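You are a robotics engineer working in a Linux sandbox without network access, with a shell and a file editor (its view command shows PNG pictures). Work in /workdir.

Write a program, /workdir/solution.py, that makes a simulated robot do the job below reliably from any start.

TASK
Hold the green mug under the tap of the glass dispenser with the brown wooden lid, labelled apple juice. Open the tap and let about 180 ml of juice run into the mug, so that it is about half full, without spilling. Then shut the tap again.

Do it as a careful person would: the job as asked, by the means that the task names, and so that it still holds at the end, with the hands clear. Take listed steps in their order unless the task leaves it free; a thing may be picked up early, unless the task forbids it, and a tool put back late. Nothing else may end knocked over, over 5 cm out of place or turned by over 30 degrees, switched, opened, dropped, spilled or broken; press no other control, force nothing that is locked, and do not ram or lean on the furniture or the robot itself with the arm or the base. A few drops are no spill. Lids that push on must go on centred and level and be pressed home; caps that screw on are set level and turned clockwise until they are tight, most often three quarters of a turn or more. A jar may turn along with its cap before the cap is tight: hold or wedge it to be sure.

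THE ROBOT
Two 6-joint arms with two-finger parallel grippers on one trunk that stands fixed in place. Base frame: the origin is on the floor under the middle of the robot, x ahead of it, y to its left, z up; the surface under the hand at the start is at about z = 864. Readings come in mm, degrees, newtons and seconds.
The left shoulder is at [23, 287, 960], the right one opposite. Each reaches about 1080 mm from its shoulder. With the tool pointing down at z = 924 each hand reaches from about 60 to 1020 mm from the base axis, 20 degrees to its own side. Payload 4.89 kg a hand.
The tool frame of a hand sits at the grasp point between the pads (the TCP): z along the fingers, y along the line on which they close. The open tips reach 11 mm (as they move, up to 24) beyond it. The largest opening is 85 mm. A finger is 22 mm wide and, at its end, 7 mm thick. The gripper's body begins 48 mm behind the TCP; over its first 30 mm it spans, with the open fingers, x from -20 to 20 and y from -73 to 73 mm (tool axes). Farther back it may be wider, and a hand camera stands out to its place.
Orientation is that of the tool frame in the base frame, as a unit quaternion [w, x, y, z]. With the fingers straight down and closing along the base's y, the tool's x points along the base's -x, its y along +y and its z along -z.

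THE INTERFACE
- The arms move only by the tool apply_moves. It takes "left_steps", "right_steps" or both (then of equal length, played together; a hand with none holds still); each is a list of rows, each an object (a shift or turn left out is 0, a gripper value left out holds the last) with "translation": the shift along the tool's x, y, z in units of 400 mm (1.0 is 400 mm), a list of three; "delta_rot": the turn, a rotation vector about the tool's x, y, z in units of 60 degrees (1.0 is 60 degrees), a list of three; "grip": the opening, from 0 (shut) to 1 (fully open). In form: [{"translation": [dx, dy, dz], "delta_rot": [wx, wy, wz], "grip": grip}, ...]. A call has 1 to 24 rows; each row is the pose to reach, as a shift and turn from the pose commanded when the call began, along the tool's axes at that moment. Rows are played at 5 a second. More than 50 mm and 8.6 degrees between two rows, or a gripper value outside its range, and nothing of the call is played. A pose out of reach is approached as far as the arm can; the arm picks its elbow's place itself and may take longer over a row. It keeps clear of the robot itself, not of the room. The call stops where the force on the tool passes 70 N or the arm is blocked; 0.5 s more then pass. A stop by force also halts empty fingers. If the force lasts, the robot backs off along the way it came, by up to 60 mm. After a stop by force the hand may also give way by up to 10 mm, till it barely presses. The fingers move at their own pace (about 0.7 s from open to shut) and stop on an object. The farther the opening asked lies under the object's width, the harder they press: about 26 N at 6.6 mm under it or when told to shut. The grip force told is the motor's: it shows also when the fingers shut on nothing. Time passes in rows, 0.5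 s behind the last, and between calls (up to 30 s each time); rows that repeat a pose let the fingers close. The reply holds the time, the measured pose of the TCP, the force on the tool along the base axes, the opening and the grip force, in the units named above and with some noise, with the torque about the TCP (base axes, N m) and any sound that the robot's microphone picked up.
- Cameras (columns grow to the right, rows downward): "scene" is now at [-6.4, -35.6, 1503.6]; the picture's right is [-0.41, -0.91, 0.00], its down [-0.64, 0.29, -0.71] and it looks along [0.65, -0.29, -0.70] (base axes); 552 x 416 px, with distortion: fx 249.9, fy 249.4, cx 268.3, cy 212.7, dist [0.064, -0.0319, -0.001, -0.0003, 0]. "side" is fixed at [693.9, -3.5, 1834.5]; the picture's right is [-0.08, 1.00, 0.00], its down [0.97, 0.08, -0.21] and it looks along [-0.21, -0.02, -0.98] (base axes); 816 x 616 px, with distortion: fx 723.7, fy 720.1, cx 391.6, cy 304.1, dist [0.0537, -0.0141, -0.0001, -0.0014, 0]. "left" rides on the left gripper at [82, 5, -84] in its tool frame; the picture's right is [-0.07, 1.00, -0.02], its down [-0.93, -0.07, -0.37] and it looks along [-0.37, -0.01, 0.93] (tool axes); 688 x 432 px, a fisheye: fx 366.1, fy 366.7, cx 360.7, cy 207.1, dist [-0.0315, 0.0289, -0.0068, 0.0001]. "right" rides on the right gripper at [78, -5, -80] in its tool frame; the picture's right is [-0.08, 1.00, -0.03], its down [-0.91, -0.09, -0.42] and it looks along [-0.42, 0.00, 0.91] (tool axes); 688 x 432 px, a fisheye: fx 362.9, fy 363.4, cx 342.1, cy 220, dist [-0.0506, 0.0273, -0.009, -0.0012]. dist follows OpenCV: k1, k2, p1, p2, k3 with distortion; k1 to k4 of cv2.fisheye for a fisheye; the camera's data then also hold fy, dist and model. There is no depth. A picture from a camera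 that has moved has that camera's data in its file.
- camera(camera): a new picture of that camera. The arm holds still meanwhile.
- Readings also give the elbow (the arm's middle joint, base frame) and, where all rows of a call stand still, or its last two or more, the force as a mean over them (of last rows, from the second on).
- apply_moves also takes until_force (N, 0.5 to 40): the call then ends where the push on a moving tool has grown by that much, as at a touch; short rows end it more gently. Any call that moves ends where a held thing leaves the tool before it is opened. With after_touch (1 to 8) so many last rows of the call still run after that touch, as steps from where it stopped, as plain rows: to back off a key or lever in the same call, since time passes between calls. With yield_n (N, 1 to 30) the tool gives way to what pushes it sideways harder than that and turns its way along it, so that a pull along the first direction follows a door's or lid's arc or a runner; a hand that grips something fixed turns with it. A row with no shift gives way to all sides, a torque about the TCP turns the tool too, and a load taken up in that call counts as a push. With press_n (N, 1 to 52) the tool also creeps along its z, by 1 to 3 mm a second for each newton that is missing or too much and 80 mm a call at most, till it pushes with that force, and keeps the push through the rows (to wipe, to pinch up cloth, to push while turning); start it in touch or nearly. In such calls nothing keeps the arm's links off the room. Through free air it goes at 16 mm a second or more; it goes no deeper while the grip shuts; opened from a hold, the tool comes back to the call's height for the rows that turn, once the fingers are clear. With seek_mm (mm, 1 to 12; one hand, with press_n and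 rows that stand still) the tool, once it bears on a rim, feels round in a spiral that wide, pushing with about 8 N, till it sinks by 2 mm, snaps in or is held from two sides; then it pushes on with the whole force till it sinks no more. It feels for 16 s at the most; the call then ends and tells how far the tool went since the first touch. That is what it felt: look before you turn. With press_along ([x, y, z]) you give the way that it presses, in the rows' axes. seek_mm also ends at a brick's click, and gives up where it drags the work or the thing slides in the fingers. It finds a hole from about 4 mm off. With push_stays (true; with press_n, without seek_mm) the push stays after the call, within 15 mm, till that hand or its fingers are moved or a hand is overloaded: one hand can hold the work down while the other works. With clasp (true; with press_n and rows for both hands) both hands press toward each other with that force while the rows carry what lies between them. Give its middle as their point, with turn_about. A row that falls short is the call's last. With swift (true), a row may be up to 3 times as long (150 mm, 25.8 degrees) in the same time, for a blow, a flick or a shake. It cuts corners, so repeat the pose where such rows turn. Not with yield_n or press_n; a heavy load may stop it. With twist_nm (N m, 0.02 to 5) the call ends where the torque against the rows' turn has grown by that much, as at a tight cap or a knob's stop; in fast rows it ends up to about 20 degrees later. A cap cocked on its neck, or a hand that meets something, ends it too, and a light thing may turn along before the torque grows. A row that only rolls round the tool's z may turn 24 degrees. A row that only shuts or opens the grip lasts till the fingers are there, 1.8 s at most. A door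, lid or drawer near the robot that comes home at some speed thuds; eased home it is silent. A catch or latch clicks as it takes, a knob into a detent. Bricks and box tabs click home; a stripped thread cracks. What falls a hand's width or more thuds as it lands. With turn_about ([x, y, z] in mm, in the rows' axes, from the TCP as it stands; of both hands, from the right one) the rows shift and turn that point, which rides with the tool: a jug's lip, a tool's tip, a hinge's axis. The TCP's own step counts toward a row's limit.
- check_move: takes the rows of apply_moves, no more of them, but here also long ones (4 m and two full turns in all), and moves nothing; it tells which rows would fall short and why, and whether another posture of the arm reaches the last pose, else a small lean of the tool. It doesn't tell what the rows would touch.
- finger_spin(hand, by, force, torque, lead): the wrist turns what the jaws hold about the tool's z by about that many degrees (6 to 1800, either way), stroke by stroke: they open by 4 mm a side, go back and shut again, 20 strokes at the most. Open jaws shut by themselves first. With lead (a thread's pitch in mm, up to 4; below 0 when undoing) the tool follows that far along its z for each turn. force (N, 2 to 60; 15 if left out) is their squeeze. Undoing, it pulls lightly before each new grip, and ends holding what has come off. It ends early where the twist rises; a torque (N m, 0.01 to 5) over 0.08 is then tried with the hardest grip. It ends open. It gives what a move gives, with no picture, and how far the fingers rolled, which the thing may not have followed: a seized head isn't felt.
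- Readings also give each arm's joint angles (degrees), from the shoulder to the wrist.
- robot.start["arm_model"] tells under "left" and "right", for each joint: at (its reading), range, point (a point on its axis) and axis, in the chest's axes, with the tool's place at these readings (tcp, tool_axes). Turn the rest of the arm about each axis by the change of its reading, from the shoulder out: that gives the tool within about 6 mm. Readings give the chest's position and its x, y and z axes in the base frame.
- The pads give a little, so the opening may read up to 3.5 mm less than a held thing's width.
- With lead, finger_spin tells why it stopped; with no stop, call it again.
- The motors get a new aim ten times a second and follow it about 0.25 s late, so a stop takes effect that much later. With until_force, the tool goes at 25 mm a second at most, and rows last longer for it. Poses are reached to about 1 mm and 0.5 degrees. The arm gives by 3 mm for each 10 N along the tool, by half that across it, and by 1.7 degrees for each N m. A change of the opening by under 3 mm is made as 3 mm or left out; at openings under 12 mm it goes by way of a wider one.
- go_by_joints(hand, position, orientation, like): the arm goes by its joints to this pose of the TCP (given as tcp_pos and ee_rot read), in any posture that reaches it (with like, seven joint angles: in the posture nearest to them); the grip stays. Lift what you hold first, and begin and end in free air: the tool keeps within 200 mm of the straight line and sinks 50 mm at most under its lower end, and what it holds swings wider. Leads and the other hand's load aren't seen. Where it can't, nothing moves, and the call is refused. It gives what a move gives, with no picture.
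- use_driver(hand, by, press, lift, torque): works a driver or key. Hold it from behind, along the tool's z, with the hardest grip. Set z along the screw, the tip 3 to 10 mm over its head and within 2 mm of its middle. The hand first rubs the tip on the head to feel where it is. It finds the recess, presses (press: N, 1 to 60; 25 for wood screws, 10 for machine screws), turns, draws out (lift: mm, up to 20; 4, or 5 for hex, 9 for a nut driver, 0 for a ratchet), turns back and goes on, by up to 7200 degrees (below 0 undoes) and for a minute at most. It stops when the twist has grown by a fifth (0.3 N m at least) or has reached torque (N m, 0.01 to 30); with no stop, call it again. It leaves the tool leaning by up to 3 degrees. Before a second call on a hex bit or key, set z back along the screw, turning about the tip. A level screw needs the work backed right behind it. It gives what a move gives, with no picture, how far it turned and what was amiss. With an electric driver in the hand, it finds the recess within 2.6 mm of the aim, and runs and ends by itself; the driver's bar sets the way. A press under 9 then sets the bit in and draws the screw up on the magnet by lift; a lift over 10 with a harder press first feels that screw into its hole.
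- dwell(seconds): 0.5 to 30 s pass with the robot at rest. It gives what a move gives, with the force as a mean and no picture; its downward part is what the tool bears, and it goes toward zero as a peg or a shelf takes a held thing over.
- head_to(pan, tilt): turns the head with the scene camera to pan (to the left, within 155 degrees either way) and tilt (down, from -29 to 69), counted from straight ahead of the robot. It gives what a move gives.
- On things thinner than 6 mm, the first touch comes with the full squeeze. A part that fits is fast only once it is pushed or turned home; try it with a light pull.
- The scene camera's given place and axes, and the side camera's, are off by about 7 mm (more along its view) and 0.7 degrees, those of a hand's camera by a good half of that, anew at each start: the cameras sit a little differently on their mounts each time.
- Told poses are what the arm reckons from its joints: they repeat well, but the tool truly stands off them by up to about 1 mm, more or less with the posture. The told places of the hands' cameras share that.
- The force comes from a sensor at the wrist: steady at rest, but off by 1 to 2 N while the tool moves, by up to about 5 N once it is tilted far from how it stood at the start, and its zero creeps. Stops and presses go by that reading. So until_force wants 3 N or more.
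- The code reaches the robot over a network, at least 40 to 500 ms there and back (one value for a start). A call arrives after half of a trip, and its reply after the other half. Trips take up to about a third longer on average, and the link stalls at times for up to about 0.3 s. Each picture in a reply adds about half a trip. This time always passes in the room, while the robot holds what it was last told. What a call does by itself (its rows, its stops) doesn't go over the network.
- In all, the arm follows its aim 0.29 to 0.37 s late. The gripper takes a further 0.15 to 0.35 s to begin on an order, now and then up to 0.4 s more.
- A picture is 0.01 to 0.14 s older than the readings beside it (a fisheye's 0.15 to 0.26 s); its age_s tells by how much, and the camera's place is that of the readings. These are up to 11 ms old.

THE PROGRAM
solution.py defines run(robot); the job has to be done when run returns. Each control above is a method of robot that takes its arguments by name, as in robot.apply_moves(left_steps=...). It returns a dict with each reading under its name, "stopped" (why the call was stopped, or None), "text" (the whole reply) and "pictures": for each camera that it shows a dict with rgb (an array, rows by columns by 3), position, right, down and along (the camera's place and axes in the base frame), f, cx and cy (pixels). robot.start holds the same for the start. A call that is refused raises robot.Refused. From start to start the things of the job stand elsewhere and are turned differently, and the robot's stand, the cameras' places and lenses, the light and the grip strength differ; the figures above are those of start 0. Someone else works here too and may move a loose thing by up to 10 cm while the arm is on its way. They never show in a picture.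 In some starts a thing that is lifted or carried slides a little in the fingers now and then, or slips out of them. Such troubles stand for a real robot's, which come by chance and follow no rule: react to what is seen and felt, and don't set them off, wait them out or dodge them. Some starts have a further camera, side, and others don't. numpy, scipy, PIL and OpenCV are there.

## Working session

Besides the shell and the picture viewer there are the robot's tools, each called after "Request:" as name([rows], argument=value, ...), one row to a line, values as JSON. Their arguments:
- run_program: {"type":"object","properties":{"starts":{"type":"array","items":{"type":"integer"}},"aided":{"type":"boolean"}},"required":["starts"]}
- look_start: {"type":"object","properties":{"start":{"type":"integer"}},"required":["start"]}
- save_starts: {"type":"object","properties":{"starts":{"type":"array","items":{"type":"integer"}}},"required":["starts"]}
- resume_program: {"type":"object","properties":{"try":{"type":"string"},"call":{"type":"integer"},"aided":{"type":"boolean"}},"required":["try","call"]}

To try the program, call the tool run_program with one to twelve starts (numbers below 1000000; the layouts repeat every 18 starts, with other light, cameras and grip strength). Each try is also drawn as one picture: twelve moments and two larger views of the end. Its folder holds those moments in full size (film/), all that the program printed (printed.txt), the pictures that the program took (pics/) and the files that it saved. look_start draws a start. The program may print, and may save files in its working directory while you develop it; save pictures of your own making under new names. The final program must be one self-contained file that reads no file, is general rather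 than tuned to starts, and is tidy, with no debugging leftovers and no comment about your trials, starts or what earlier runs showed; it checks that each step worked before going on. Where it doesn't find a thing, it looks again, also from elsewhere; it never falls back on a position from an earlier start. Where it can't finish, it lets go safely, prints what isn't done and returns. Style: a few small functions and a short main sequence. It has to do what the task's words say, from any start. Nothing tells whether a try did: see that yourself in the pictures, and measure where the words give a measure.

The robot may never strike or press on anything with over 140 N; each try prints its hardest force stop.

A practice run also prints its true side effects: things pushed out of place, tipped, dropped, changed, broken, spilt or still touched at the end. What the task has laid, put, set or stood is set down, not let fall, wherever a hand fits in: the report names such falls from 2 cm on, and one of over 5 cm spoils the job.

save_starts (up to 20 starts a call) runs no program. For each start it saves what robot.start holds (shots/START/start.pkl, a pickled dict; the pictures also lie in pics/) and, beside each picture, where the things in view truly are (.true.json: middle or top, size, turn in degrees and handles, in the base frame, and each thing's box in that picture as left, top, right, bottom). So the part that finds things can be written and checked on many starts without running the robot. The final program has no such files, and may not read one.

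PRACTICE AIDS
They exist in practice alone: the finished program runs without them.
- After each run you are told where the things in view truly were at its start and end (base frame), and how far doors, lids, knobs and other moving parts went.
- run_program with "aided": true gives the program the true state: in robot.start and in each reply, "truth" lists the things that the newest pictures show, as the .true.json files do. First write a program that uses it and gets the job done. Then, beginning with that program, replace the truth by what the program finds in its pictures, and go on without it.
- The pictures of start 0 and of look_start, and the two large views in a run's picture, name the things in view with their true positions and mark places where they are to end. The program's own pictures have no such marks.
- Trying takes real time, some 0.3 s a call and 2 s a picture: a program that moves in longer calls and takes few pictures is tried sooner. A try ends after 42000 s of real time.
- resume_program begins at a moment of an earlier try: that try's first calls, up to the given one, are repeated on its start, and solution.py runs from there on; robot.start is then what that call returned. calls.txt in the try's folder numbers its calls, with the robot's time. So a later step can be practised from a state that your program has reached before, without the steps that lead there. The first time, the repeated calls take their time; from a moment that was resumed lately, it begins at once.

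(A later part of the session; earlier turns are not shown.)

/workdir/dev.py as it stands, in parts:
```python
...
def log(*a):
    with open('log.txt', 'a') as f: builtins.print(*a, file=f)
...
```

Request:
run_program(starts=[403,9,13,8,15,10,17,2], aided=true)

```text
start 403: the program ran to its end; ended at 240 s after 117 calls; force stops 0; side effects: none; picture: runs/034_start403/film.png
truly, at the start (base frame, mm): mug middle [392.0, -83.0, 905.0], turned -112.0 degrees; filter upper tank middle [590.0, 297.0, 1189.0], turned -119.0 degrees; juice dispenser tap middle [595.0, 91.0, 1066.0], turned to 0.0 degrees (shut 0.0, open 60.0); juice dispenser lid middle [671.0, 19.0, 1231.0], turned -133.0 degrees; water filter tap middle [494.0, 350.0, 1066.0], turned to 0.0 degrees (shut 0.0, open 60.0); water filter middle [566.0, 310.0, 998.0], turned -119.0 degrees; juice dispenser middle [652.0, 37.0, 1038.0], turned -133.0 degrees; juice glass middle [352.0, 172.0, 909.0], turned 127.0 degrees; juice glass middle [371.0, 69.0, 909.0], turned -177.0 degrees; mini cherry jam middle [432.0, -246.0, 885.0], turned -15.0 degrees; mini cherry jam middle [404.0, -288.0, 885.0], turned -16.0 degrees; granola dispenser lid middle [773.0, -305.0, 1360.0], turned -83.0 degrees
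truly, at the end (base frame, mm): mug middle [565.0, 83.0, 905.0], turned -87.0 degrees; filter upper tank middle [590.0, 297.0, 1189.0], turned -119.0 degrees; water filter tap middle [494.0, 350.0, 1066.0], turned to 0.0 degrees (shut 0.0, open 60.0); water filter middle [566.0, 310.0, 998.0], turned -119.0 degrees; granola dispenser lid middle [773.0, -305.0, 1360.0], turned -83.0 degrees; juice dispenser tap middle [598.0, 92.0, 1066.0], turned to 0.0 degrees (shut 0.0, open 60.0); granola dispenser crank middle [698.0, -313.0, 1052.0], turned to 0.0 degrees (shut 0.0, open 360.0); water jug middle [355.0, 467.0, 944.0], turned -133.0 degrees; juice dispenser lid middle [672.0, 18.0, 1231.0], turned -135.0 degrees; mini cherry jam middle [404.0, -288.0, 885.0], turned -16.0 degrees; mini apricot jam middle [464.0, -327.0, 885.0], turned -32.0 degrees; mini cherry jam middle [432.0, -246.0, 885.0], turned -15.0 degrees; juice glass middle [352.0, 172.0, 909.0], turned 127.0 degrees
truly, parts that move: juice dispenser tap turns from 0 (shut) to 60 (open) degrees: 0 at the start, 0 to 24.1 on the way, 0 at the end; water filter tap turns from 0 (shut) to 60 (open) degrees: 0 at the start, 0 to 0 on the way, 0 at the end; granola dispenser crank turns from 0 (shut) to 360 (open) degrees: 0 at the start, 0 to 0 on the way, 0 at the end; maple syrup pump slides from 0 (shut) to 13 (open) mm: -0 at the start, -0 to -0 on the way, -0 at the end; buffet top drawer slides from 0 (shut) to 380 (open) mm: 0 at the start, 0 to 0 on the way, 0 at the end
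Done: about 182 ml are in the mug, the tap is shut.

start 9: the program ran to its end; ended at 264 s after 115 calls; force stops 0; side effects: none; picture: runs/034_start9/film.png
truly, at the start (base frame, mm): mug middle [450.0, -17.0, 910.0], turned 19.0 degrees; water filter tap middle [620.0, 344.0, 1071.0], turned to 0.0 degrees (shut 0.0, open 60.0); filter upper tank middle [721.0, 300.0, 1195.0], turned -114.0 degrees; water filter middle [696.0, 311.0, 1003.0], turned -114.0 degrees; juice glass middle [476.0, 277.0, 914.0], turned -148.0 degrees; water jug middle [486.0, 426.0, 949.0], turned -139.0 degrees; juice glass middle [470.0, 157.0, 914.0], turned 132.0 degrees; juice dispenser tap middle [679.0, 9.0, 1071.0], turned to 0.0 degrees (shut 0.0, open 60.0); juice dispenser lid middle [758.0, -59.0, 1236.0], turned -131.0 degrees; juice dispenser middle [738.0, -42.0, 1043.0], turned -131.0 degrees
truly, at the end (base frame, mm): mug middle [655.0, 32.0, 910.0], turned 59.0 degrees; water filter tap middle [620.0, 344.0, 1071.0], turned to 0.0 degrees (shut 0.0, open 60.0); filter upper tank middle [721.0, 300.0, 1195.0], turned -114.0 degrees; water jug middle [486.0, 426.0, 949.0], turned -139.0 degrees; juice glass middle [476.0, 277.0, 914.0], turned -148.0 degrees; water filter middle [696.0, 311.0, 1003.0], turned -114.0 degrees; granola dispenser lid middle [823.0, -385.0, 1366.0], turned -89.0 degrees; mini apricot jam middle [506.0, -315.0, 889.0], turned -91.0 degrees
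truly, parts that move: water filter tap turns from 0 (shut) to 60 (open) degrees: 0 at the start, 0 to 0 on the way, 0 at the end; juice dispenser tap turns from 0 (shut) to 60 (open) degrees: 0 at the start, 0 to 24.5 on the way, 0 at the end; maple syrup pump slides from 0 (shut) to 13 (open) mm: -0 at the start, -0 to -0 on the way, -0 at the end; granola dispenser crank turns from 0 (shut) to 360 (open) degrees: 0 at the start, 0 to 0 on the way, 0 at the end; buffet top drawer slides from 0 (shut) to 380 (open) mm: 0 at the start, 0 to 0 on the way, 0 at the end
Done: about 192 ml are in the mug, the tap is shut.

start 13: the program ran to its end; ended at 196 s after 106 calls; force stops 0; side effects: none; picture: runs/034_start13/film.png
truly, at the start (base frame, mm): mug middle [454.0, 94.0, 898.0], turned 130.0 degrees; granola dispenser crank middle [702.0, -310.0, 1046.0], turned to 0.0 degrees (shut 0.0, open 360.0); granola dispenser lid middle [777.0, -305.0, 1354.0], turned -86.0 degrees; filter upper tank middle [671.0, 345.0, 1183.0], turned -131.0 degrees; water filter tap middle [587.0, 417.0, 1059.0], turned to 0.0 degrees (shut 0.0, open 60.0); juice dispenser tap middle [610.0, 43.0, 1059.0], turned to 0.0 degrees (shut 0.0, open 60.0); mini apricot jam middle [504.0, -272.0, 877.0], turned -64.0 degrees; mini apricot jam middle [467.0, -305.0, 877.0], turned -47.0 degrees; mini honey middle [551.0, -323.0, 877.0], turned -60.0 degrees; mini honey middle [512.0, -357.0, 877.0], turned -22.0 degrees; juice dispenser lid middle [715.0, 43.0, 1224.0], turned -90.0 degrees; mini cherry jam middle [456.0, -218.0, 877.0], turned -30.0 degrees; mini cherry jam middle [418.0, -252.0, 877.0], turned -30.0 degrees; water filter middle [650.0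, 363.0, 991.0], turned -131.0 degrees; jam tray middle [517.0, -306.0, 862.0], turned -48.0 degrees; mini plum jam middle [600.0, -373.0, 877.0], turned -34.0 degrees
truly, at the end (base frame, mm): mug middle [580.0, 46.0, 898.0], turned 106.0 degrees; filter upper tank middle [671.0, 345.0, 1183.0], turned -131.0 degrees; water filter tap middle [587.0, 417.0, 1059.0], turned to 0.0 degrees (shut 0.0, open 60.0); granola dispenser lid middle [777.0, -305.0, 1354.0], turned -86.0 degrees; water filter middle [650.0, 363.0, 991.0], turned -131.0 degrees; granola dispenser crank middle [702.0, -310.0, 1046.0], turned to 0.0 degrees (shut 0.0, open 360.0); juice glass middle [380.0, 312.0, 902.0], turned -134.0 degrees; water jug middle [396.0, 486.0, 937.0], turned -136.0 degrees; juice glass middle [388.0, 204.0, 902.0], turned -133.0 degrees; juice dispenser tap middle [607.0, 42.0, 1059.0], turned to 0.0 degrees (shut 0.0, open 60.0); juice dispenser lid middle [710.0, 42.0, 1224.0], turned -88.0 degrees; mini cherry jam middle [418.0, -252.0, 877.0], turned -30.0 degrees
truly, parts that move: granola dispenser crank turns from 0 (shut) to 360 (open) degrees: 0 at the start, 0 to 0 on the way, 0 at the end; water filter tap turns from 0 (shut) to 60 (open) degrees: 0 at the start, 0 to 0 on the way, 0 at the end; juice dispenser tap turns from 0 (shut) to 60 (open) degrees: 0 at the start, 0 to 24.9 on the way, 0 at the end; maple syrup pump slides from 0 (shut) to 13 (open) mm: -0 at the start, -0 to -0 on the way, -0 at the end; buffet top drawer slides from 0 (shut) to 380 (open) mm: 0 at the start, 0 to 0 on the way, 0 at the end
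Done: about 167 ml are in the mug, the tap is shut.

start 8: the program ran to its end; ended at 418 s after 224 calls; force stops 0; side effects: none; picture: runs/034_start8/film.png
truly, at the start (base frame, mm): mug middle [375.0, -75.0, 913.0], turned 147.0 degrees; water filter tap middle [520.0, 292.0, 1074.0], turned to 0.0 degrees (shut 0.0, open 60.0); filter upper tank middle [627.0, 264.0, 1197.0], turned -104.0 degrees; juice dispenser tap middle [569.0, 15.0, 1074.0], turned to 0.0 degrees (shut 0.0, open 60.0); juice dispenser lid middle [671.0, -10.0, 1239.0], turned -104.0 degrees; water filter middle [600.0, 271.0, 1006.0], turned -104.0 degrees; juice glass middle [360.0, 154.0, 917.0], turned 131.0 degrees; juice glass middle [362.0, 47.0, 917.0], turned -145.0 degrees; granola dispenser lid middle [714.0, -354.0, 1368.0], turned -90.0 degrees; juice dispenser middle [645.0, -3.0, 1046.0], turned -104.0 degrees; granola dispenser crank middle [638.0, -354.0, 1060.0], turned to 0.0 degrees (shut 0.0, open 360.0); mini cherry jam middle [355.0, -267.0, 892.0], turned -72.0 degrees; mini cherry jam middle [406.0, -267.0, 892.0], turned -71.0 degrees
truly, at the end (base frame, mm): mug middle [537.0, 26.0, 913.0], turned 105.0 degrees; water filter tap middle [520.0, 292.0, 1074.0], turned to 0.0 degrees (shut 0.0, open 60.0); filter upper tank middle [627.0, 264.0, 1197.0], turned -104.0 degrees; granola dispenser lid middle [714.0, -354.0, 1368.0], turned -90.0 degrees; granola dispenser crank middle [638.0, -354.0, 1060.0], turned to 0.0 degrees (shut 0.0, open 360.0); water filter middle [600.0, 271.0, 1006.0], turned -104.0 degrees; water jug middle [344.0, 471.0, 952.0], turned -146.0 degrees; mini apricot jam middle [356.0, -339.0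, 892.0], turned -88.0 degrees; mini apricot jam middle [406.0, -339.0, 892.0], turned -106.0 degrees; mini cherry jam middle [355.0, -267.0, 892.0], turned -72.0 degrees; mini cherry jam middle [406.0, -267.0, 892.0], turned -71.0 degrees; juice dispenser lid middle [671.0, -10.0, 1239.0], turned -101.0 degrees; juice dispenser tap middle [571.0, 14.0, 1074.0], turned to -0.0 degrees (shut 0.0, open 60.0); mini honey middle [356.0, -408.0, 892.0], turned -64.0 degrees; mini honey middle [408.0, -408.0, 892.0], turned -102.0 degrees; corn flakes dispenser lid middle [712.0, -604.0, 1368.0], turned -90.0 degrees
truly, parts that move: water filter tap turns from 0 (shut) to 60 (open) degrees: 0 at the start, 0 to 0 on the way, 0 at the end; juice dispenser tap turns from 0 (shut) to 60 (open) degrees: 0 at the start, 0 to 25.3 on the way, -0 at the end; granola dispenser crank turns from 0 (shut) to 360 (open) degrees: 0 at the start, 0 to 0 on the way, 0 at the end; maple syrup pump slides from 0 (shut) to 13 (open) mm: -0 at the start, -0 to -0 on the way, -0 at the end; buffet top drawer slides from 0 (shut) to 380 (open) mm: 46.6 at the start, 46.6 to 46.6 on the way, 46.6 at the end
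Setback: the mug was not seen standing where it was expected.
Done: about 184 ml are in the mug, the tap is shut.

start 15: the program ran to its end; ended at 288 s after 147 calls; force stops 0; side effects: none; picture: runs/034_start15/film.png
truly, at the start (base frame, mm): mug middle [432.0, 151.0, 907.0], turned 6.0 degrees; juice dispenser lid middle [650.0, 304.0, 1233.0], turned -28.0 degrees; mini apricot jam middle [390.0, -63.0, 887.0], turned -67.0 degrees; mini cherry jam middle [363.0, 4.0, 887.0], turned -51.0 degrees; mini apricot jam middle [437.0, -45.0, 887.0], turned -85.0 degrees; granola dispenser crank middle [658.0, -76.0, 1055.0], turned to 0.0 degrees (shut 0.0, open 360.0); mini cherry jam middle [410.0, 22.0, 887.0], turned -50.0 degrees; mini honey middle [414.0, -127.0, 887.0], turned -43.0 degrees; mini honey middle [463.0, -109.0, 887.0], turned -81.0 degrees; jam tray middle [437.0, -81.0, 871.0], turned -68.0 degrees; mini plum jam middle [443.0, -192.0, 887.0], turned -67.0 degrees; juice dispenser tap middle [601.0, 211.0, 1069.0], turned to 0.0 degrees (shut 0.0, open 60.0); mini plum jam middle [491.0, -173.0, 887.0], turned -55.0 degrees; juice dispenser middle [638.0, 280.0, 1041.0], turned -28.0 degrees; water filter tap middle [510.0, 570.0, 1069.0], turned to 0.0 degrees (shut 0.0, open 60.0); granola dispenser lid middle [734.0, -71.0, 1363.0], turned -87.0 degrees
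truly, at the end (base frame, mm): mug middle [589.0, 195.0, 907.0], turned 50.0 degrees; juice dispenser lid middle [651.0, 303.0, 1233.0], turned -30.0 degrees; juice dispenser tap middle [602.0, 212.0, 1069.0], turned to 0.0 degrees (shut 0.0, open 60.0); corn flakes dispenser lid middle [748.0, -321.0, 1363.0], turned -87.0 degrees; juice dispenser middle [640.0, 281.0, 1041.0], turned -29.0 degrees; water filter tap middle [510.0, 570.0, 1069.0], turned to 0.0 degrees (shut 0.0, open 60.0); corn flakes dispenser crank middle [673.0, -325.0, 1055.0], turned to 0.0 degrees (shut 0.0, open 360.0); filter upper tank middle [617.0, 595.0, 1192.0], turned -77.0 degrees; juice glass middle [403.0, 369.0, 911.0], turned 151.0 degrees; granola dispenser lid middle [734.0, -71.0, 1363.0], turned -87.0 degrees; cereal bowl middle [452.0, -389.0, 892.0], turned -177.0 degrees; juice glass middle [398.0, 480.0, 911.0], turned -168.0 degrees
truly, parts that move: granola dispenser crank turns from 0 (shut) to 360 (open) degrees: 0 at the start, 0 to 0 on the way, 0 at the end; juice dispenser tap turns from 0 (shut) to 60 (open) degrees: 0 at the start, 0 to 25.4 on the way, 0 at the end; water filter tap turns from 0 (shut) to 60 (open) degrees: 0 at the start, 0 to 0 on the way, 0 at the end; corn flakes dispenser crank turns from 0 (shut) to 360 (open) degrees: 0 at the start, 0 to 0 on the way, 0 at the end; maple syrup pump slides from 0 (shut) to 13 (open) mm: -0 at the start, -0 to -0 on the way, -0 at the end; buffet top drawer slides from 0 (shut) to 380 (open) mm: -0 at the start, -0 to -0 on the way, -0 at the end
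Done: about 182 ml are in the mug, the tap is shut.

start 10: the program ran to its end; ended at 186 s after 89 calls; force stops 0; side effects: none; picture: runs/034_start10/film.png
truly, at the start (base frame, mm): mug middle [448.0, 150.0, 913.0], turned 63.0 degrees; water filter tap middle [599.0, 509.0, 1075.0], turned to 0.0 degrees (shut 0.0, open 60.0); juice dispenser lid middle [733.0, 248.0, 1239.0], turned -23.0 degrees; juice glass middle [421.0, 371.0, 917.0], turned -168.0 degrees; juice dispenser middle [723.0, 223.0, 1047.0], turned -23.0 degrees; juice dispenser tap middle [692.0, 151.0, 1075.0], turned to 0.0 degrees (shut 0.0, open 60.0); filter upper tank middle [668.0, 595.0, 1198.0], turned -39.0 degrees; juice glass middle [401.0, 478.0, 917.0], turned 132.0 degrees; mini apricot jam middle [474.0, -67.0, 894.0], turned -79.0 degrees; mini honey middle [486.0, -135.0, 894.0], turned -54.0 degrees; mini cherry jam middle [461.0, 4.0, 894.0], turned -62.0 degrees; mini apricot jam middle [523.0, -58.0, 894.0], turned -96.0 degrees; mini cherry jam middle [511.0, 13.0, 894.0], turned -62.0 degrees; mini honey middle [537.0, -126.0, 894.0], turned -92.0 degrees; mini plum jam middle [501.0, -204.0, 894.0], turned -78.0 degrees; water filter middle [651.0, 573.0, 1007.0], turned -39.0 degrees
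truly, at the end (base frame, mm): mug middle [679.0, 133.0, 913.0], turned 58.0 degrees; juice dispenser lid middle [733.0, 244.0, 1239.0], turned -22.0 degrees; water filter tap middle [599.0, 509.0, 1075.0], turned to 0.0 degrees (shut 0.0, open 60.0); juice glass middle [421.0, 371.0, 917.0], turned -168.0 degrees; filter upper tank middle [668.0, 595.0, 1198.0], turned -39.0 degrees; juice dispenser tap middle [691.0, 150.0, 1075.0], turned to 0.0 degrees (shut 0.0, open 60.0); juice dispenser middle [722.0, 222.0, 1047.0], turned -23.0 degrees; juice glass middle [401.0, 478.0, 917.0], turned 132.0 degrees
truly, parts that move: water filter tap turns from 0 (shut) to 60 (open) degrees: 0 at the start, 0 to 0 on the way, 0 at the end; juice dispenser tap turns from 0 (shut) to 60 (open) degrees: 0 at the start, 0 to 25.6 on the way, 0 at the end; granola dispenser crank turns from 0 (shut) to 360 (open) degrees: 0 at the start, 0 to 0 on the way, 0 at the end; maple syrup pump slides from 0 (shut) to 13 (open) mm: -0 at the start, -0 to -0 on the way, -0 at the end; buffet top drawer slides from 0 (shut) to 380 (open) mm: 0 at the start, 0 to 0 on the way, 0 at the end
Done: about 170 ml are in the mug, the tap is shut.

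start 17: the program ran to its end; ended at 218 s after 121 calls; force stops 0; side effects: none; picture: runs/034_start17/film.png
truly, at the start (base frame, mm): mug middle [359.0, -46.0, 900.0], turned 117.0 degrees; filter upper tank middle [672.0, 251.0, 1185.0], turned -119.0 degrees; water filter tap middle [575.0, 305.0, 1062.0], turned to 0.0 degrees (shut 0.0, open 60.0); water filter middle [647.0, 265.0, 994.0], turned -119.0 degrees; juice dispenser tap middle [598.0, 5.0, 1062.0], turned to 0.0 degrees (shut 0.0, open 60.0); juice dispenser lid middle [699.0, -23.0, 1226.0], turned -105.0 degrees; juice glass middle [495.0, 208.0, 904.0], turned 143.0 degrees; juice dispenser middle [674.0, -16.0, 1034.0], turned -105.0 degrees; juice glass middle [501.0, 108.0, 904.0], turned -133.0 degrees; granola dispenser crank middle [698.0, -356.0, 1048.0], turned to 0.0 degrees (shut 0.0, open 360.0); mini cherry jam middle [466.0, -243.0, 880.0], turned -43.0 degrees; mini cherry jam middle [421.0, -268.0, 880.0], turned -43.0 degrees; water jug middle [408.0, 446.0, 940.0], turned -137.0 degrees; granola dispenser lid middle [774.0, -353.0, 1356.0], turned -87.0 degrees; mini apricot jam middle [501.0, -306.0, 880.0], turned -77.0 degrees; mini apricot jam middle [457.0, -331.0, 880.0], turned -60.0 degrees
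truly, at the end (base frame, mm): mug middle [574.0, 13.0, 900.0], turned 75.0 degrees; water filter tap middle [575.0, 305.0, 1062.0], turned to 0.0 degrees (shut 0.0, open 60.0); filter upper tank middle [672.0, 251.0, 1185.0], turned -119.0 degrees; granola dispenser lid middle [774.0, -353.0, 1356.0], turned -87.0 degrees; water filter middle [647.0, 265.0, 994.0], turned -119.0 degrees; water jug middle [408.0, 446.0, 940.0], turned -137.0 degrees; granola dispenser crank middle [698.0, -356.0, 1048.0], turned to 0.0 degrees (shut 0.0, open 360.0); mini cherry jam middle [421.0, -268.0, 880.0], turned -43.0 degrees; juice dispenser lid middle [698.0, -23.0, 1226.0], turned -105.0 degrees; mini apricot jam middle [457.0, -331.0, 880.0], turned -60.0 degrees
truly, parts that move: water filter tap turns from 0 (shut) to 60 (open) degrees: 0 at the start, 0 to 0 on the way, 0 at the end; juice dispenser tap turns from 0 (shut) to 60 (open) degrees: 0 at the start, 0 to 25.3 on the way, 0 at the end; granola dispenser crank turns from 0 (shut) to 360 (open) degrees: 0 at the start, 0 to 0 on the way, 0 at the end; maple syrup pump slides from 0 (shut) to 13 (open) mm: -0 at the start, -0 to -0 on the way, -0 at the end; buffet top drawer slides from 0 (shut) to 380 (open) mm: 0 at the start, 0 to 0 on the way, 0 at the end
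Done: about 193 ml are in the mug, the tap is shut.

start 2: the program ran to its end; ended at 203 s after 110 calls; force stops 0; side effects: none; picture: runs/034_start2/film.png
truly, at the start (base frame, mm): mug middle [475.0, -92.0, 898.0], turned -21.0 degrees; water filter tap middle [536.0, 234.0, 1059.0], turned to 0.0 degrees (shut 0.0, open 60.0); filter upper tank middle [645.0, 240.0, 1183.0], turned -87.0 degrees; granola dispenser crank middle [667.0, -392.0, 1046.0], turned to 0.0 degrees (shut 0.0, open 360.0); juice dispenser tap middle [579.0, -46.0, 1059.0], turned to 0.0 degrees (shut 0.0, open 60.0); water filter middle [618.0, 238.0, 992.0], turned -87.0 degrees; juice dispenser lid middle [684.0, -42.0, 1224.0], turned -88.0 degrees; mini apricot jam middle [460.0, -301.0, 877.0], turned -120.0 degrees; mini cherry jam middle [478.0, -231.0, 877.0], turned -86.0 degrees; mini apricot jam middle [412.0, -289.0, 877.0], turned -103.0 degrees; mini honey middle [444.0, -369.0, 877.0], turned -116.0 degrees; mini cherry jam middle [428.0, -219.0, 877.0], turned -86.0 degrees; mini honey middle [394.0, -355.0, 877.0], turned -78.0 degrees; jam tray middle [439.0, -331.0, 862.0], turned -104.0 degrees; maple syrup pump middle [771.0, -194.0, 1029.0], slid to -0.0 (shut 0.0, open 13.0); juice dispenser middle [657.0, -43.0, 1032.0], turned -88.0 degrees
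truly, at the end (base frame, mm): mug middle [563.0, -51.0, 898.0], turned 47.0 degrees; water filter tap middle [536.0, 234.0, 1059.0], turned to 0.0 degrees (shut 0.0, open 60.0); filter upper tank middle [645.0, 240.0, 1183.0], turned -87.0 degrees; granola dispenser lid middle [742.0, -392.0, 1354.0], turned -90.0 degrees; water filter middle [618.0, 238.0, 992.0], turned -87.0 degrees; granola dispenser crank middle [667.0, -392.0, 1046.0], turned to 0.0 degrees (shut 0.0, open 360.0); water jug middle [407.0, 420.0, 937.0], turned -140.0 degrees; juice dispenser lid middle [683.0, -42.0, 1224.0], turned -88.0 degrees; juice glass middle [379.0, 291.0, 902.0], turned -124.0 degrees; juice dispenser tap middle [578.0, -46.0, 1059.0], turned to 0.0 degrees (shut 0.0, open 60.0); juice glass middle [377.0, 185.0, 902.0], turned -140.0 degrees; mini honey middle [394.0, -355.0, 877.0], turned -78.0 degrees; mini apricot jam middle [412.0, -289.0, 877.0], turned -103.0 degrees
truly, parts that move: water filter tap turns from 0 (shut) to 60 (open) degrees: 0 at the start, 0 to 0 on the way, 0 at the end; granola dispenser crank turns from 0 (shut) to 360 (open) degrees: 0 at the start, 0 to 0 on the way, 0 at the end; juice dispenser tap turns from 0 (shut) to 60 (open) degrees: 0 at the start, 0 to 24.5 on the way, 0 at the end; maple syrup pump slides from 0 (shut) to 13 (open) mm: -0 at the start, -0 to -0 on the way, -0 at the end; buffet top drawer slides from 0 (shut) to 380 (open) mm: 0 at the start, 0 to 0 on the way, 0 at the end
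Setback: the right arm did not get through (stopped in row 6 (right hand): the held thing left the tool; the commanded pose is now the measured one).
Done: about 185 ml are in the mug, the tap is shut.
```

```bash
cd /workdir && cat > rr.sh <<'E'
for d in "$@"; do echo ==== $d; grep "LAY" $d/log.txt; sed -n '/LAY/,/== fetch_mug True/p' $d/log.txt | grep "TRUE mug\|righting\|== st\|stopped\|mouth\| 8 5 \[" | uniq | cut -c1-135 | awk '/TRUE/{if($NF==l)next; l=$NF} {print}'; done
E
bash rr.sh runs/034_start{403,9,13,8,15,10,17,2}
```

```text
==== runs/034_start403
LAY 0.15840700494162865 270.2757249263485
26 61.9 R 24 5 [421.2, -62.3, 898.5] F [1.4, 1.2, -4.0] w 80.7 68.5 stopped in row 24 (right hand): the force on the tool changed by as
   TRUE mug [420.1 -47.8 951. ] 146.0 89
  righting 1 [430.3 -45.8 895.1  93.1] 2.75 z [ 0.  -0.3 -1. ] > [ 0.1  1.  -0.3]
  righting -1 [430.3 -45.8 895.1  93.1] 2.8 z [ 0.  -0.3 -1. ] > [-0.   1.  -0.3]
  righting 1 [430.3 -45.8 895.1 273.1] 0.35 z [-0.   0.7 -0.7] > [ 0.1  0.7 -0.7]
  righting -1 [430.3 -45.8 895.1 273.1] 0.29 z [-0.   0.5 -0.9] > [ 0.   0.9 -0.5]
  fit28 mouth [420.3 -41.8 894.4 270.4] 0.39 
  righting -1 [420.3 -41.8 894.4 270.4] 0.31 z [-0.   0.5 -0.9] > [ 0.   0.9 -0.5]
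41 92.6 R 8 5 [420.3, -66.1, 897.7] F [0.8, 0.8, -1.0] w 85.0 0.1  
46 109.5 R 16 5 [437.6, -16.4, 933.7] F [2.2, 1.8, -2.7] w 80.7 74.4 stopped in row 7 (right hand): the force on the tool changed by as
== stand_mug_up None amount 0 flow - placed False
   TRUE mug [436.2  -6.8 950. ] -55.0 0
==== runs/034_start9
LAY 0.16236163732813655 171.72981293010608
26 66.2 R 24 5 [449.3, 4.3, 938.3] F [-1.8, 1.8, -4.8] w 80.7 70.2 stopped in row 14 (right hand): the force on the tool changed by as 
   TRUE mug [478.6  -4.7 938. ] 34.0 89
  righting 1 [487.2   6.7 903.4 152.8] 0.22 z [ 0.4 -0.2 -0.9] > [-0.   0.9 -0.5]
  righting -1 [487.2   6.7 903.4 152.8] 0.19 z [ 0.4 -0.2 -0.9] > [-0.5  0.7 -0.5]
  fit25 mouth [484.   -4.6 902.4 155.6] 0.66 
  righting -1 [484.   -4.6 902.4 155.6] 0.13 z [ 0.5 -0.2 -0.9] > [-0.5  0.7 -0.5]
41 102.9 R 8 5 [460.7, 5.2, 905.6] F [-1.7, 0.6, -1.0] w 85.3 0.0  
46 121.4 R 16 5 [506.4, 29.0, 934.9] F [1.8, 0.5, -4.1] w 81.3 58.5 stopped in row 11 (right hand): the force on the tool changed by as
== stand_mug_up None amount 0 flow - placed False
   TRUE mug [505.4  31.7 955. ] 61.0 0
==== runs/034_start13
LAY 0.1828846816362219 176.49024655149924
26 54.9 R 24 5 [466.9, 58.7, 923.5] F [0.9, -0.7, -3.7] w 79.2 66.2 stopped in row 15 (right hand): the force on the tool changed by as
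   TRUE mug [503.6  68.5 934. ] -102.0 89
  righting 1 [495.5  72.4 889.5 203.7] 0.26 z [ 0.5  0.2 -0.9] > [ 0.4  0.8 -0.5]
  righting -1 [495.5  72.4 889.5 203.7] 0.3 z [ 0.5  0.2 -0.9] > [-0.1  0.9 -0.5]
  fit29 mouth [498.8  66.7 889.5 203.7] 0.58 
  righting 1 [498.8  66.7 889.5 203.7] 0.27 z [ 0.5  0.2 -0.9] > [ 0.4  0.8 -0.5]
41 85.7 L 8 5 [476.0, 56.7, 892.5] F [-0.4, 0.0, 0.6] w 85.1 0.0  
46 101.1 L 16 5 [476.3, 48.9, 927.3] F [0.0, 0.3, -4.6] w 80.8 80.2 stopped in row 7 (left hand): the force on the tool changed by as m
== stand_mug_up None amount 0 flow - placed False
   TRUE mug [477.9  49.7 943. ] 119.0 0
==== runs/034_start8
LAY 0.3210804562272797 310.8423429704504
26 53.3 R 24 5 [422.8, -72.4, 942.7] F [-0.3, -0.6, -1.5] w 81.2 50.9 stopped in row 13 (right hand): the force on the tool changed by 
   TRUE mug [381.3 -94.4 949. ] 20.0 89
  righting 1 [ 382.7 -105.5  903.8  134.9] 0.36 z [ 0.2 -0.2 -1. ] > [ 0.7  0.7 -0.3]
  righting -1 [ 382.7 -105.5  903.8  134.9] 0.5 z [ 0.2 -0.2 -1. ] > [-0.   1.  -0.3]
  fit29 mouth [ 386.5 -106.2  902.9  143.6] 0.21 
  righting 1 [ 382.7 -105.5  903.8  314.9] 4.47 z [-0.4  0.4 -0.9] > [ 0.2  0.8 -0.5]
  righting -1 [ 382.7 -105.5  903.8  314.9] 0.31 z [-0.4  0.4 -0.9] > [-0.4  0.8 -0.5]
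  fit32 mouth [383.1 -92.7 898.9 323.8] 0.46 
  righting -1 [383.1 -92.7 898.9 323.8] 0.36 z [-0.4  0.3 -0.9] > [-0.4  0.8 -0.5]
45 90.5 R 8 5 [404.3, -108.8, 905.0] F [-0.4, -0.7, 1.5] w 85.3 0.2 stopped in row 8 (right hand): the force on the tool changed by as 
== stand_mug_up None amount 0 flow - placed False
  righting 1 [ 382.9 -104.5  903.   134.1] 0.39 z [ 0.2 -0.2 -1. ] > [ 0.7  0.7 -0.3]
  righting -1 [ 382.9 -104.5  903.   134.1] 0.5 z [ 0.2 -0.2 -1. ] > [-0.   1.  -0.3]
  fit42 mouth [391.5 -99.  898.2 143. ] 0.17 
  righting 1 [ 382.9 -104.5  903.   314.1] 4.27 z [-0.3  0.4 -0.9] > [ 0.2  0.8 -0.5]
  righting -1 [ 382.9 -104.5  903.   314.1] 0.31 z [-0.3  0.4 -0.9] > [-0.4  0.8 -0.5]
  fit45 mouth [383.6 -91.4 899.6 322.9] 0.44 
  righting -1 [383.6 -91.4 899.6 322.9] 0.36 z [-0.4  0.3 -0.9] > [-0.4  0.8 -0.5]
63 125.2 R 8 5 [404.0, -106.9, 905.4] F [0.2, -0.6, 1.8] w 85.3 0.1 stopped in row 8 (right hand): the force on the tool changed by as 
== stand_mug_up None amount 0 flow - placed False
  righting 1 [ 381.7 -102.9  905.3  135.5] 0.38 z [ 0.2 -0.2 -1. ] > [ 0.7  0.7 -0.3]
  righting -1 [ 381.7 -102.9  905.3  135.5] 0.48 z [ 0.2 -0.2 -1. ] > [-0.   1.  -0.3]
  fit55 mouth [ 384.8 -101.   904.3  143.2] 0.18 
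  righting 1 [ 381.7 -102.9  905.3  315.5] 4.63 z [-0.4  0.4 -0.9] > [ 0.2  0.8 -0.5]
  righting -1 [ 381.7 -102.9  905.3  315.5] 0.31 z [-0.4  0.4 -0.9] > [-0.4  0.8 -0.5]
  fit58 mouth [384.2 -91.4 900.4 322.8] 0.42 
  righting -1 [384.2 -91.4 900.4 322.8] 0.36 z [-0.4  0.3 -0.9] > [-0.4  0.8 -0.5]
81 159.3 R 8 5 [404.4, -106.2, 905.0] F [-0.5, -0.6, 1.0] w 85.3 0.0 stopped in row 8 (right hand): the force on the tool changed by as
== stand_mug_up None amount 0 flow - placed False
  righting 1 [ 381.2 -102.   905.1  135.4] 0.39 z [ 0.2 -0.2 -1. ] > [ 0.7  0.7 -0.3]
  righting -1 [ 381.2 -102.   905.1  135.4] 0.48 z [ 0.2 -0.2 -1. ] > [-0.   1.  -0.3]
  fit68 mouth [ 384.5 -101.3  903.9  142.3] 0.17 
  righting 1 [ 381.2 -102.   905.1  315.4] 4.58 z [-0.4  0.4 -0.9] > [ 0.2  0.8 -0.5]
  righting -1 [ 381.2 -102.   905.1  315.4] 0.31 z [-0.4  0.4 -0.9] > [-0.4  0.8 -0.5]
  fit71 mouth [383.  -90.3 900.1 323.3] 0.45 
  righting -1 [383.  -90.3 900.1 323.3] 0.37 z [-0.4  0.3 -0.9] > [-0.4  0.8 -0.5]
99 193.5 R 8 5 [403.9, -105.5, 904.9] F [-0.2, -0.9, 1.0] w 85.3 0.0 stopped in row 8 (right hand): the force on the tool changed by as
== stand_mug_up None amount 0 flow - placed False
  righting 1 [ 381.1 -101.   904.   135.7] 0.41 z [ 0.2 -0.2 -1. ] > [ 0.7  0.7 -0.3]
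  righting -1 [ 381.1 -101.   904.   135.7] 0.48 z [ 0.2 -0.2 -1. ] > [-0.   1.  -0.3]
  fit81 mouth [ 384.7 -101.4  902.9  142.5] 0.18 
  righting 1 [ 381.1 -101.   904.   315.7] 4.67 z [-0.4  0.3 -0.9] > [ 0.2  0.8 -0.5]
  righting -1 [ 381.1 -101.   904.   315.7] 0.32 z [-0.4  0.3 -0.9] > [-0.4  0.8 -0.5]
  fit84 mouth [382.5 -90.  900.4 324.6] 0.46 
  righting -1 [382.5 -90.  900.4 324.6] 0.38 z [-0.4  0.3 -0.9] > [-0.4  0.8 -0.5]
117 227.4 R 8 5 [403.6, -104.2, 904.7] F [-0.6, -0.4, 0.7] w 85.3 0.0 stopped in row 8 (right hand): the force on the tool changed by a
== stand_mug_up None amount 0 flow - placed False
  righting 1 [379.8 -99.5 906.9 135.6] 0.42 z [ 0.2 -0.2 -1. ] > [ 0.7  0.7 -0.3]
  righting -1 [379.8 -99.5 906.9 135.6] 0.46 z [ 0.2 -0.2 -1. ] > [-0.1  1.  -0.3]
  fit105 mouth [385.5 -91.4 905.9 142.8] 0.17 
  righting 1 [379.8 -99.5 906.9 315.6] 4.57 z [-0.4  0.3 -0.9] > [ 0.2  0.8 -0.5]
  righting -1 [379.8 -99.5 906.9 315.6] 0.32 z [-0.4  0.3 -0.9] > [-0.4  0.8 -0.5]
  fit108 mouth [383.7 -88.1 901.9 322.5] 0.42 
  righting -1 [383.7 -88.1 901.9 322.5] 0.36 z [-0.4  0.3 -0.9] > [-0.4  0.8 -0.5]
145 284.1 R 8 5 [402.5, -103.6, 905.6] F [0.3, -0.3, 0.8] w 85.3 0.0  
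150 300.6 R 16 5 [390.0, -71.2, 937.7] F [-0.5, -0.1, -1.8] w 81.6 51.5 stopped in row 12 (right hand): the force on the tool changed b
== stand_mug_up None amount 0 flow - placed False
   TRUE mug [391.1 -71.5 958. ] 177.0 0
==== runs/034_start15
LAY 0.22019293011511948 88.29345589965199
32 76.4 L 24 5 [458.3, 167.6, 903.7] F [-1.1, 0.2, -0.9] w 81.2 36.6 stopped in row 24 (left hand): the force on the tool changed by as
   TRUE mug [455.1 147.5 954. ] -37.0 89
  righting 1 [464.1 133.4 898.2 272.7] 0.14 z [-0.   0.7 -0.7] > [ 0.1 -0.7 -0.7]
  righting -1 [464.1 133.4 898.2 272.7] 0.13 z [-0.   0.5 -0.9] > [ 0.8 -0.3 -0.5]
  fit32 mouth [459.1 156.5 893.2 270. ] 0.17 
  righting 1 [464.1 133.4 898.2  92.7] 0.16 z [ 0.  -0.3 -1. ] > [ 0.3  0.9 -0.3]
  righting -1 [464.1 133.4 898.2  92.7] 0.4 z [ 0.  -0.5 -0.9] > [-0.2  0.9 -0.5]
  fit35 mouth [456.1 141.4 897.3  87.7] 0.76 
  righting 1 [456.1 141.4 897.3  87.7] 0.17 z [-0.  -0.3 -1. ] > [ 0.3  0.9 -0.3]
51 113.9 L 9 5 [457.7, 176.6, 937.6] F [-0.9, 0.3, 0.5] w 85.2 0.1 stopped in row 6 (left hand): the force on the tool changed by as mu
== stand_mug_up None amount 0 flow - placed False
  righting 1 [483.7 122.2 898.  283.7] 0.75 z [-0.2  0.7 -0.7] > [ 0.1 -0.7 -0.7]
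  righting -1 [483.7 122.2 898.  283.7] 0.17 z [-0.1  0.5 -0.9] > [ 0.5 -0.7 -0.5]
  fit44 mouth [476.7 145.  893.1 281.2] 0.14 
  righting 1 [483.7 122.2 898.  103.7] 0.18 z [ 0.1 -0.3 -1. ] > [ 0.3  0.9 -0.3]
  righting -1 [483.7 122.2 898.  103.7] 0.78 z [ 0.2 -0.7 -0.7] > [-0.1  0.7 -0.7]
  fit47 mouth [475.7 133.2 897.  100.2] 0.78 
  righting 1 [475.7 133.2 897.  100.2] 0.17 z [ 0.  -0.3 -1. ] > [ 0.3  0.9 -0.3]
69 148.3 L 8 5 [471.3, 156.8, 900.9] F [-0.3, -0.5, 0.8] w 85.2 0.1  
74 165.0 L 16 5 [509.6, 105.9, 932.5] F [0.8, -0.4, -0.7] w 81.6 37.2 stopped in row 10 (left hand): the force on the tool changed by a
== stand_mug_up None amount 0 flow - placed False
   TRUE mug [510.2 106.2 952. ] 12.0 0
==== runs/034_start10
LAY 0.03859468876586691 215.31836592817274
32 74.5 L 24 5 [517.7, 129.6, 941.6] F [0.3, -0.4, -1.5] w 80.2 52.5 stopped in row 13 (left hand): the force on the tool changed by as
44 99.9 L 8 5 [556.5, 173.2, 937.1] F [-0.7, -1.0, 1.3] w 85.1 0.1  
==== runs/034_start17
LAY 0.11275900544087311 104.85240109806159
26 55.4 R 24 5 [389.7, -16.4, 929.0] F [-0.2, 0.1, -1.7] w 79.2 44.2 stopped in row 14 (right hand): the force on the tool changed by a
   TRUE mug [394.7 -32.1 929. ] -30.0 89
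  righting 1 [406.6 -34.  891.5  94. ] 0.16 z [ 0.  -0.3 -1. ] > [ 0.1  1.  -0.3]
  righting -1 [406.6 -34.  891.5  94. ] 0.24 z [ 0.  -0.5 -0.9] > [-0.1  0.9 -0.5]
  fit28 mouth [397.4 -35.9 890.5  90.3] 0.70 
  righting 1 [397.4 -35.9 890.5  90.3] 0.13 z [ 0.  -0.5 -0.9] > [ 0.1  0.9 -0.5]
41 83.0 L 8 5 [396.5, -11.5, 893.9] F [-2.0, 0.3, -0.2] w 85.1 0.0  
46 98.7 L 16 5 [424.3, -10.1, 926.3] F [-0.3, -3.9, -1.0] w 81.5 42.1 stopped in row 9 (left hand): the force on the tool changed by as
== stand_mug_up None amount 0 flow - placed False
   TRUE mug [423.6  -9.7 945. ] 22.0 0
==== runs/034_start2
LAY 0.30069708086939195 160.68867704116255
31 63.5 R 21  [466.0, -11.5, 958.1] F [0.4, 1.4, 2.5] w 72.3 0.2 stopped in row 6 (right hand): the held thing left the tool; the comma
```

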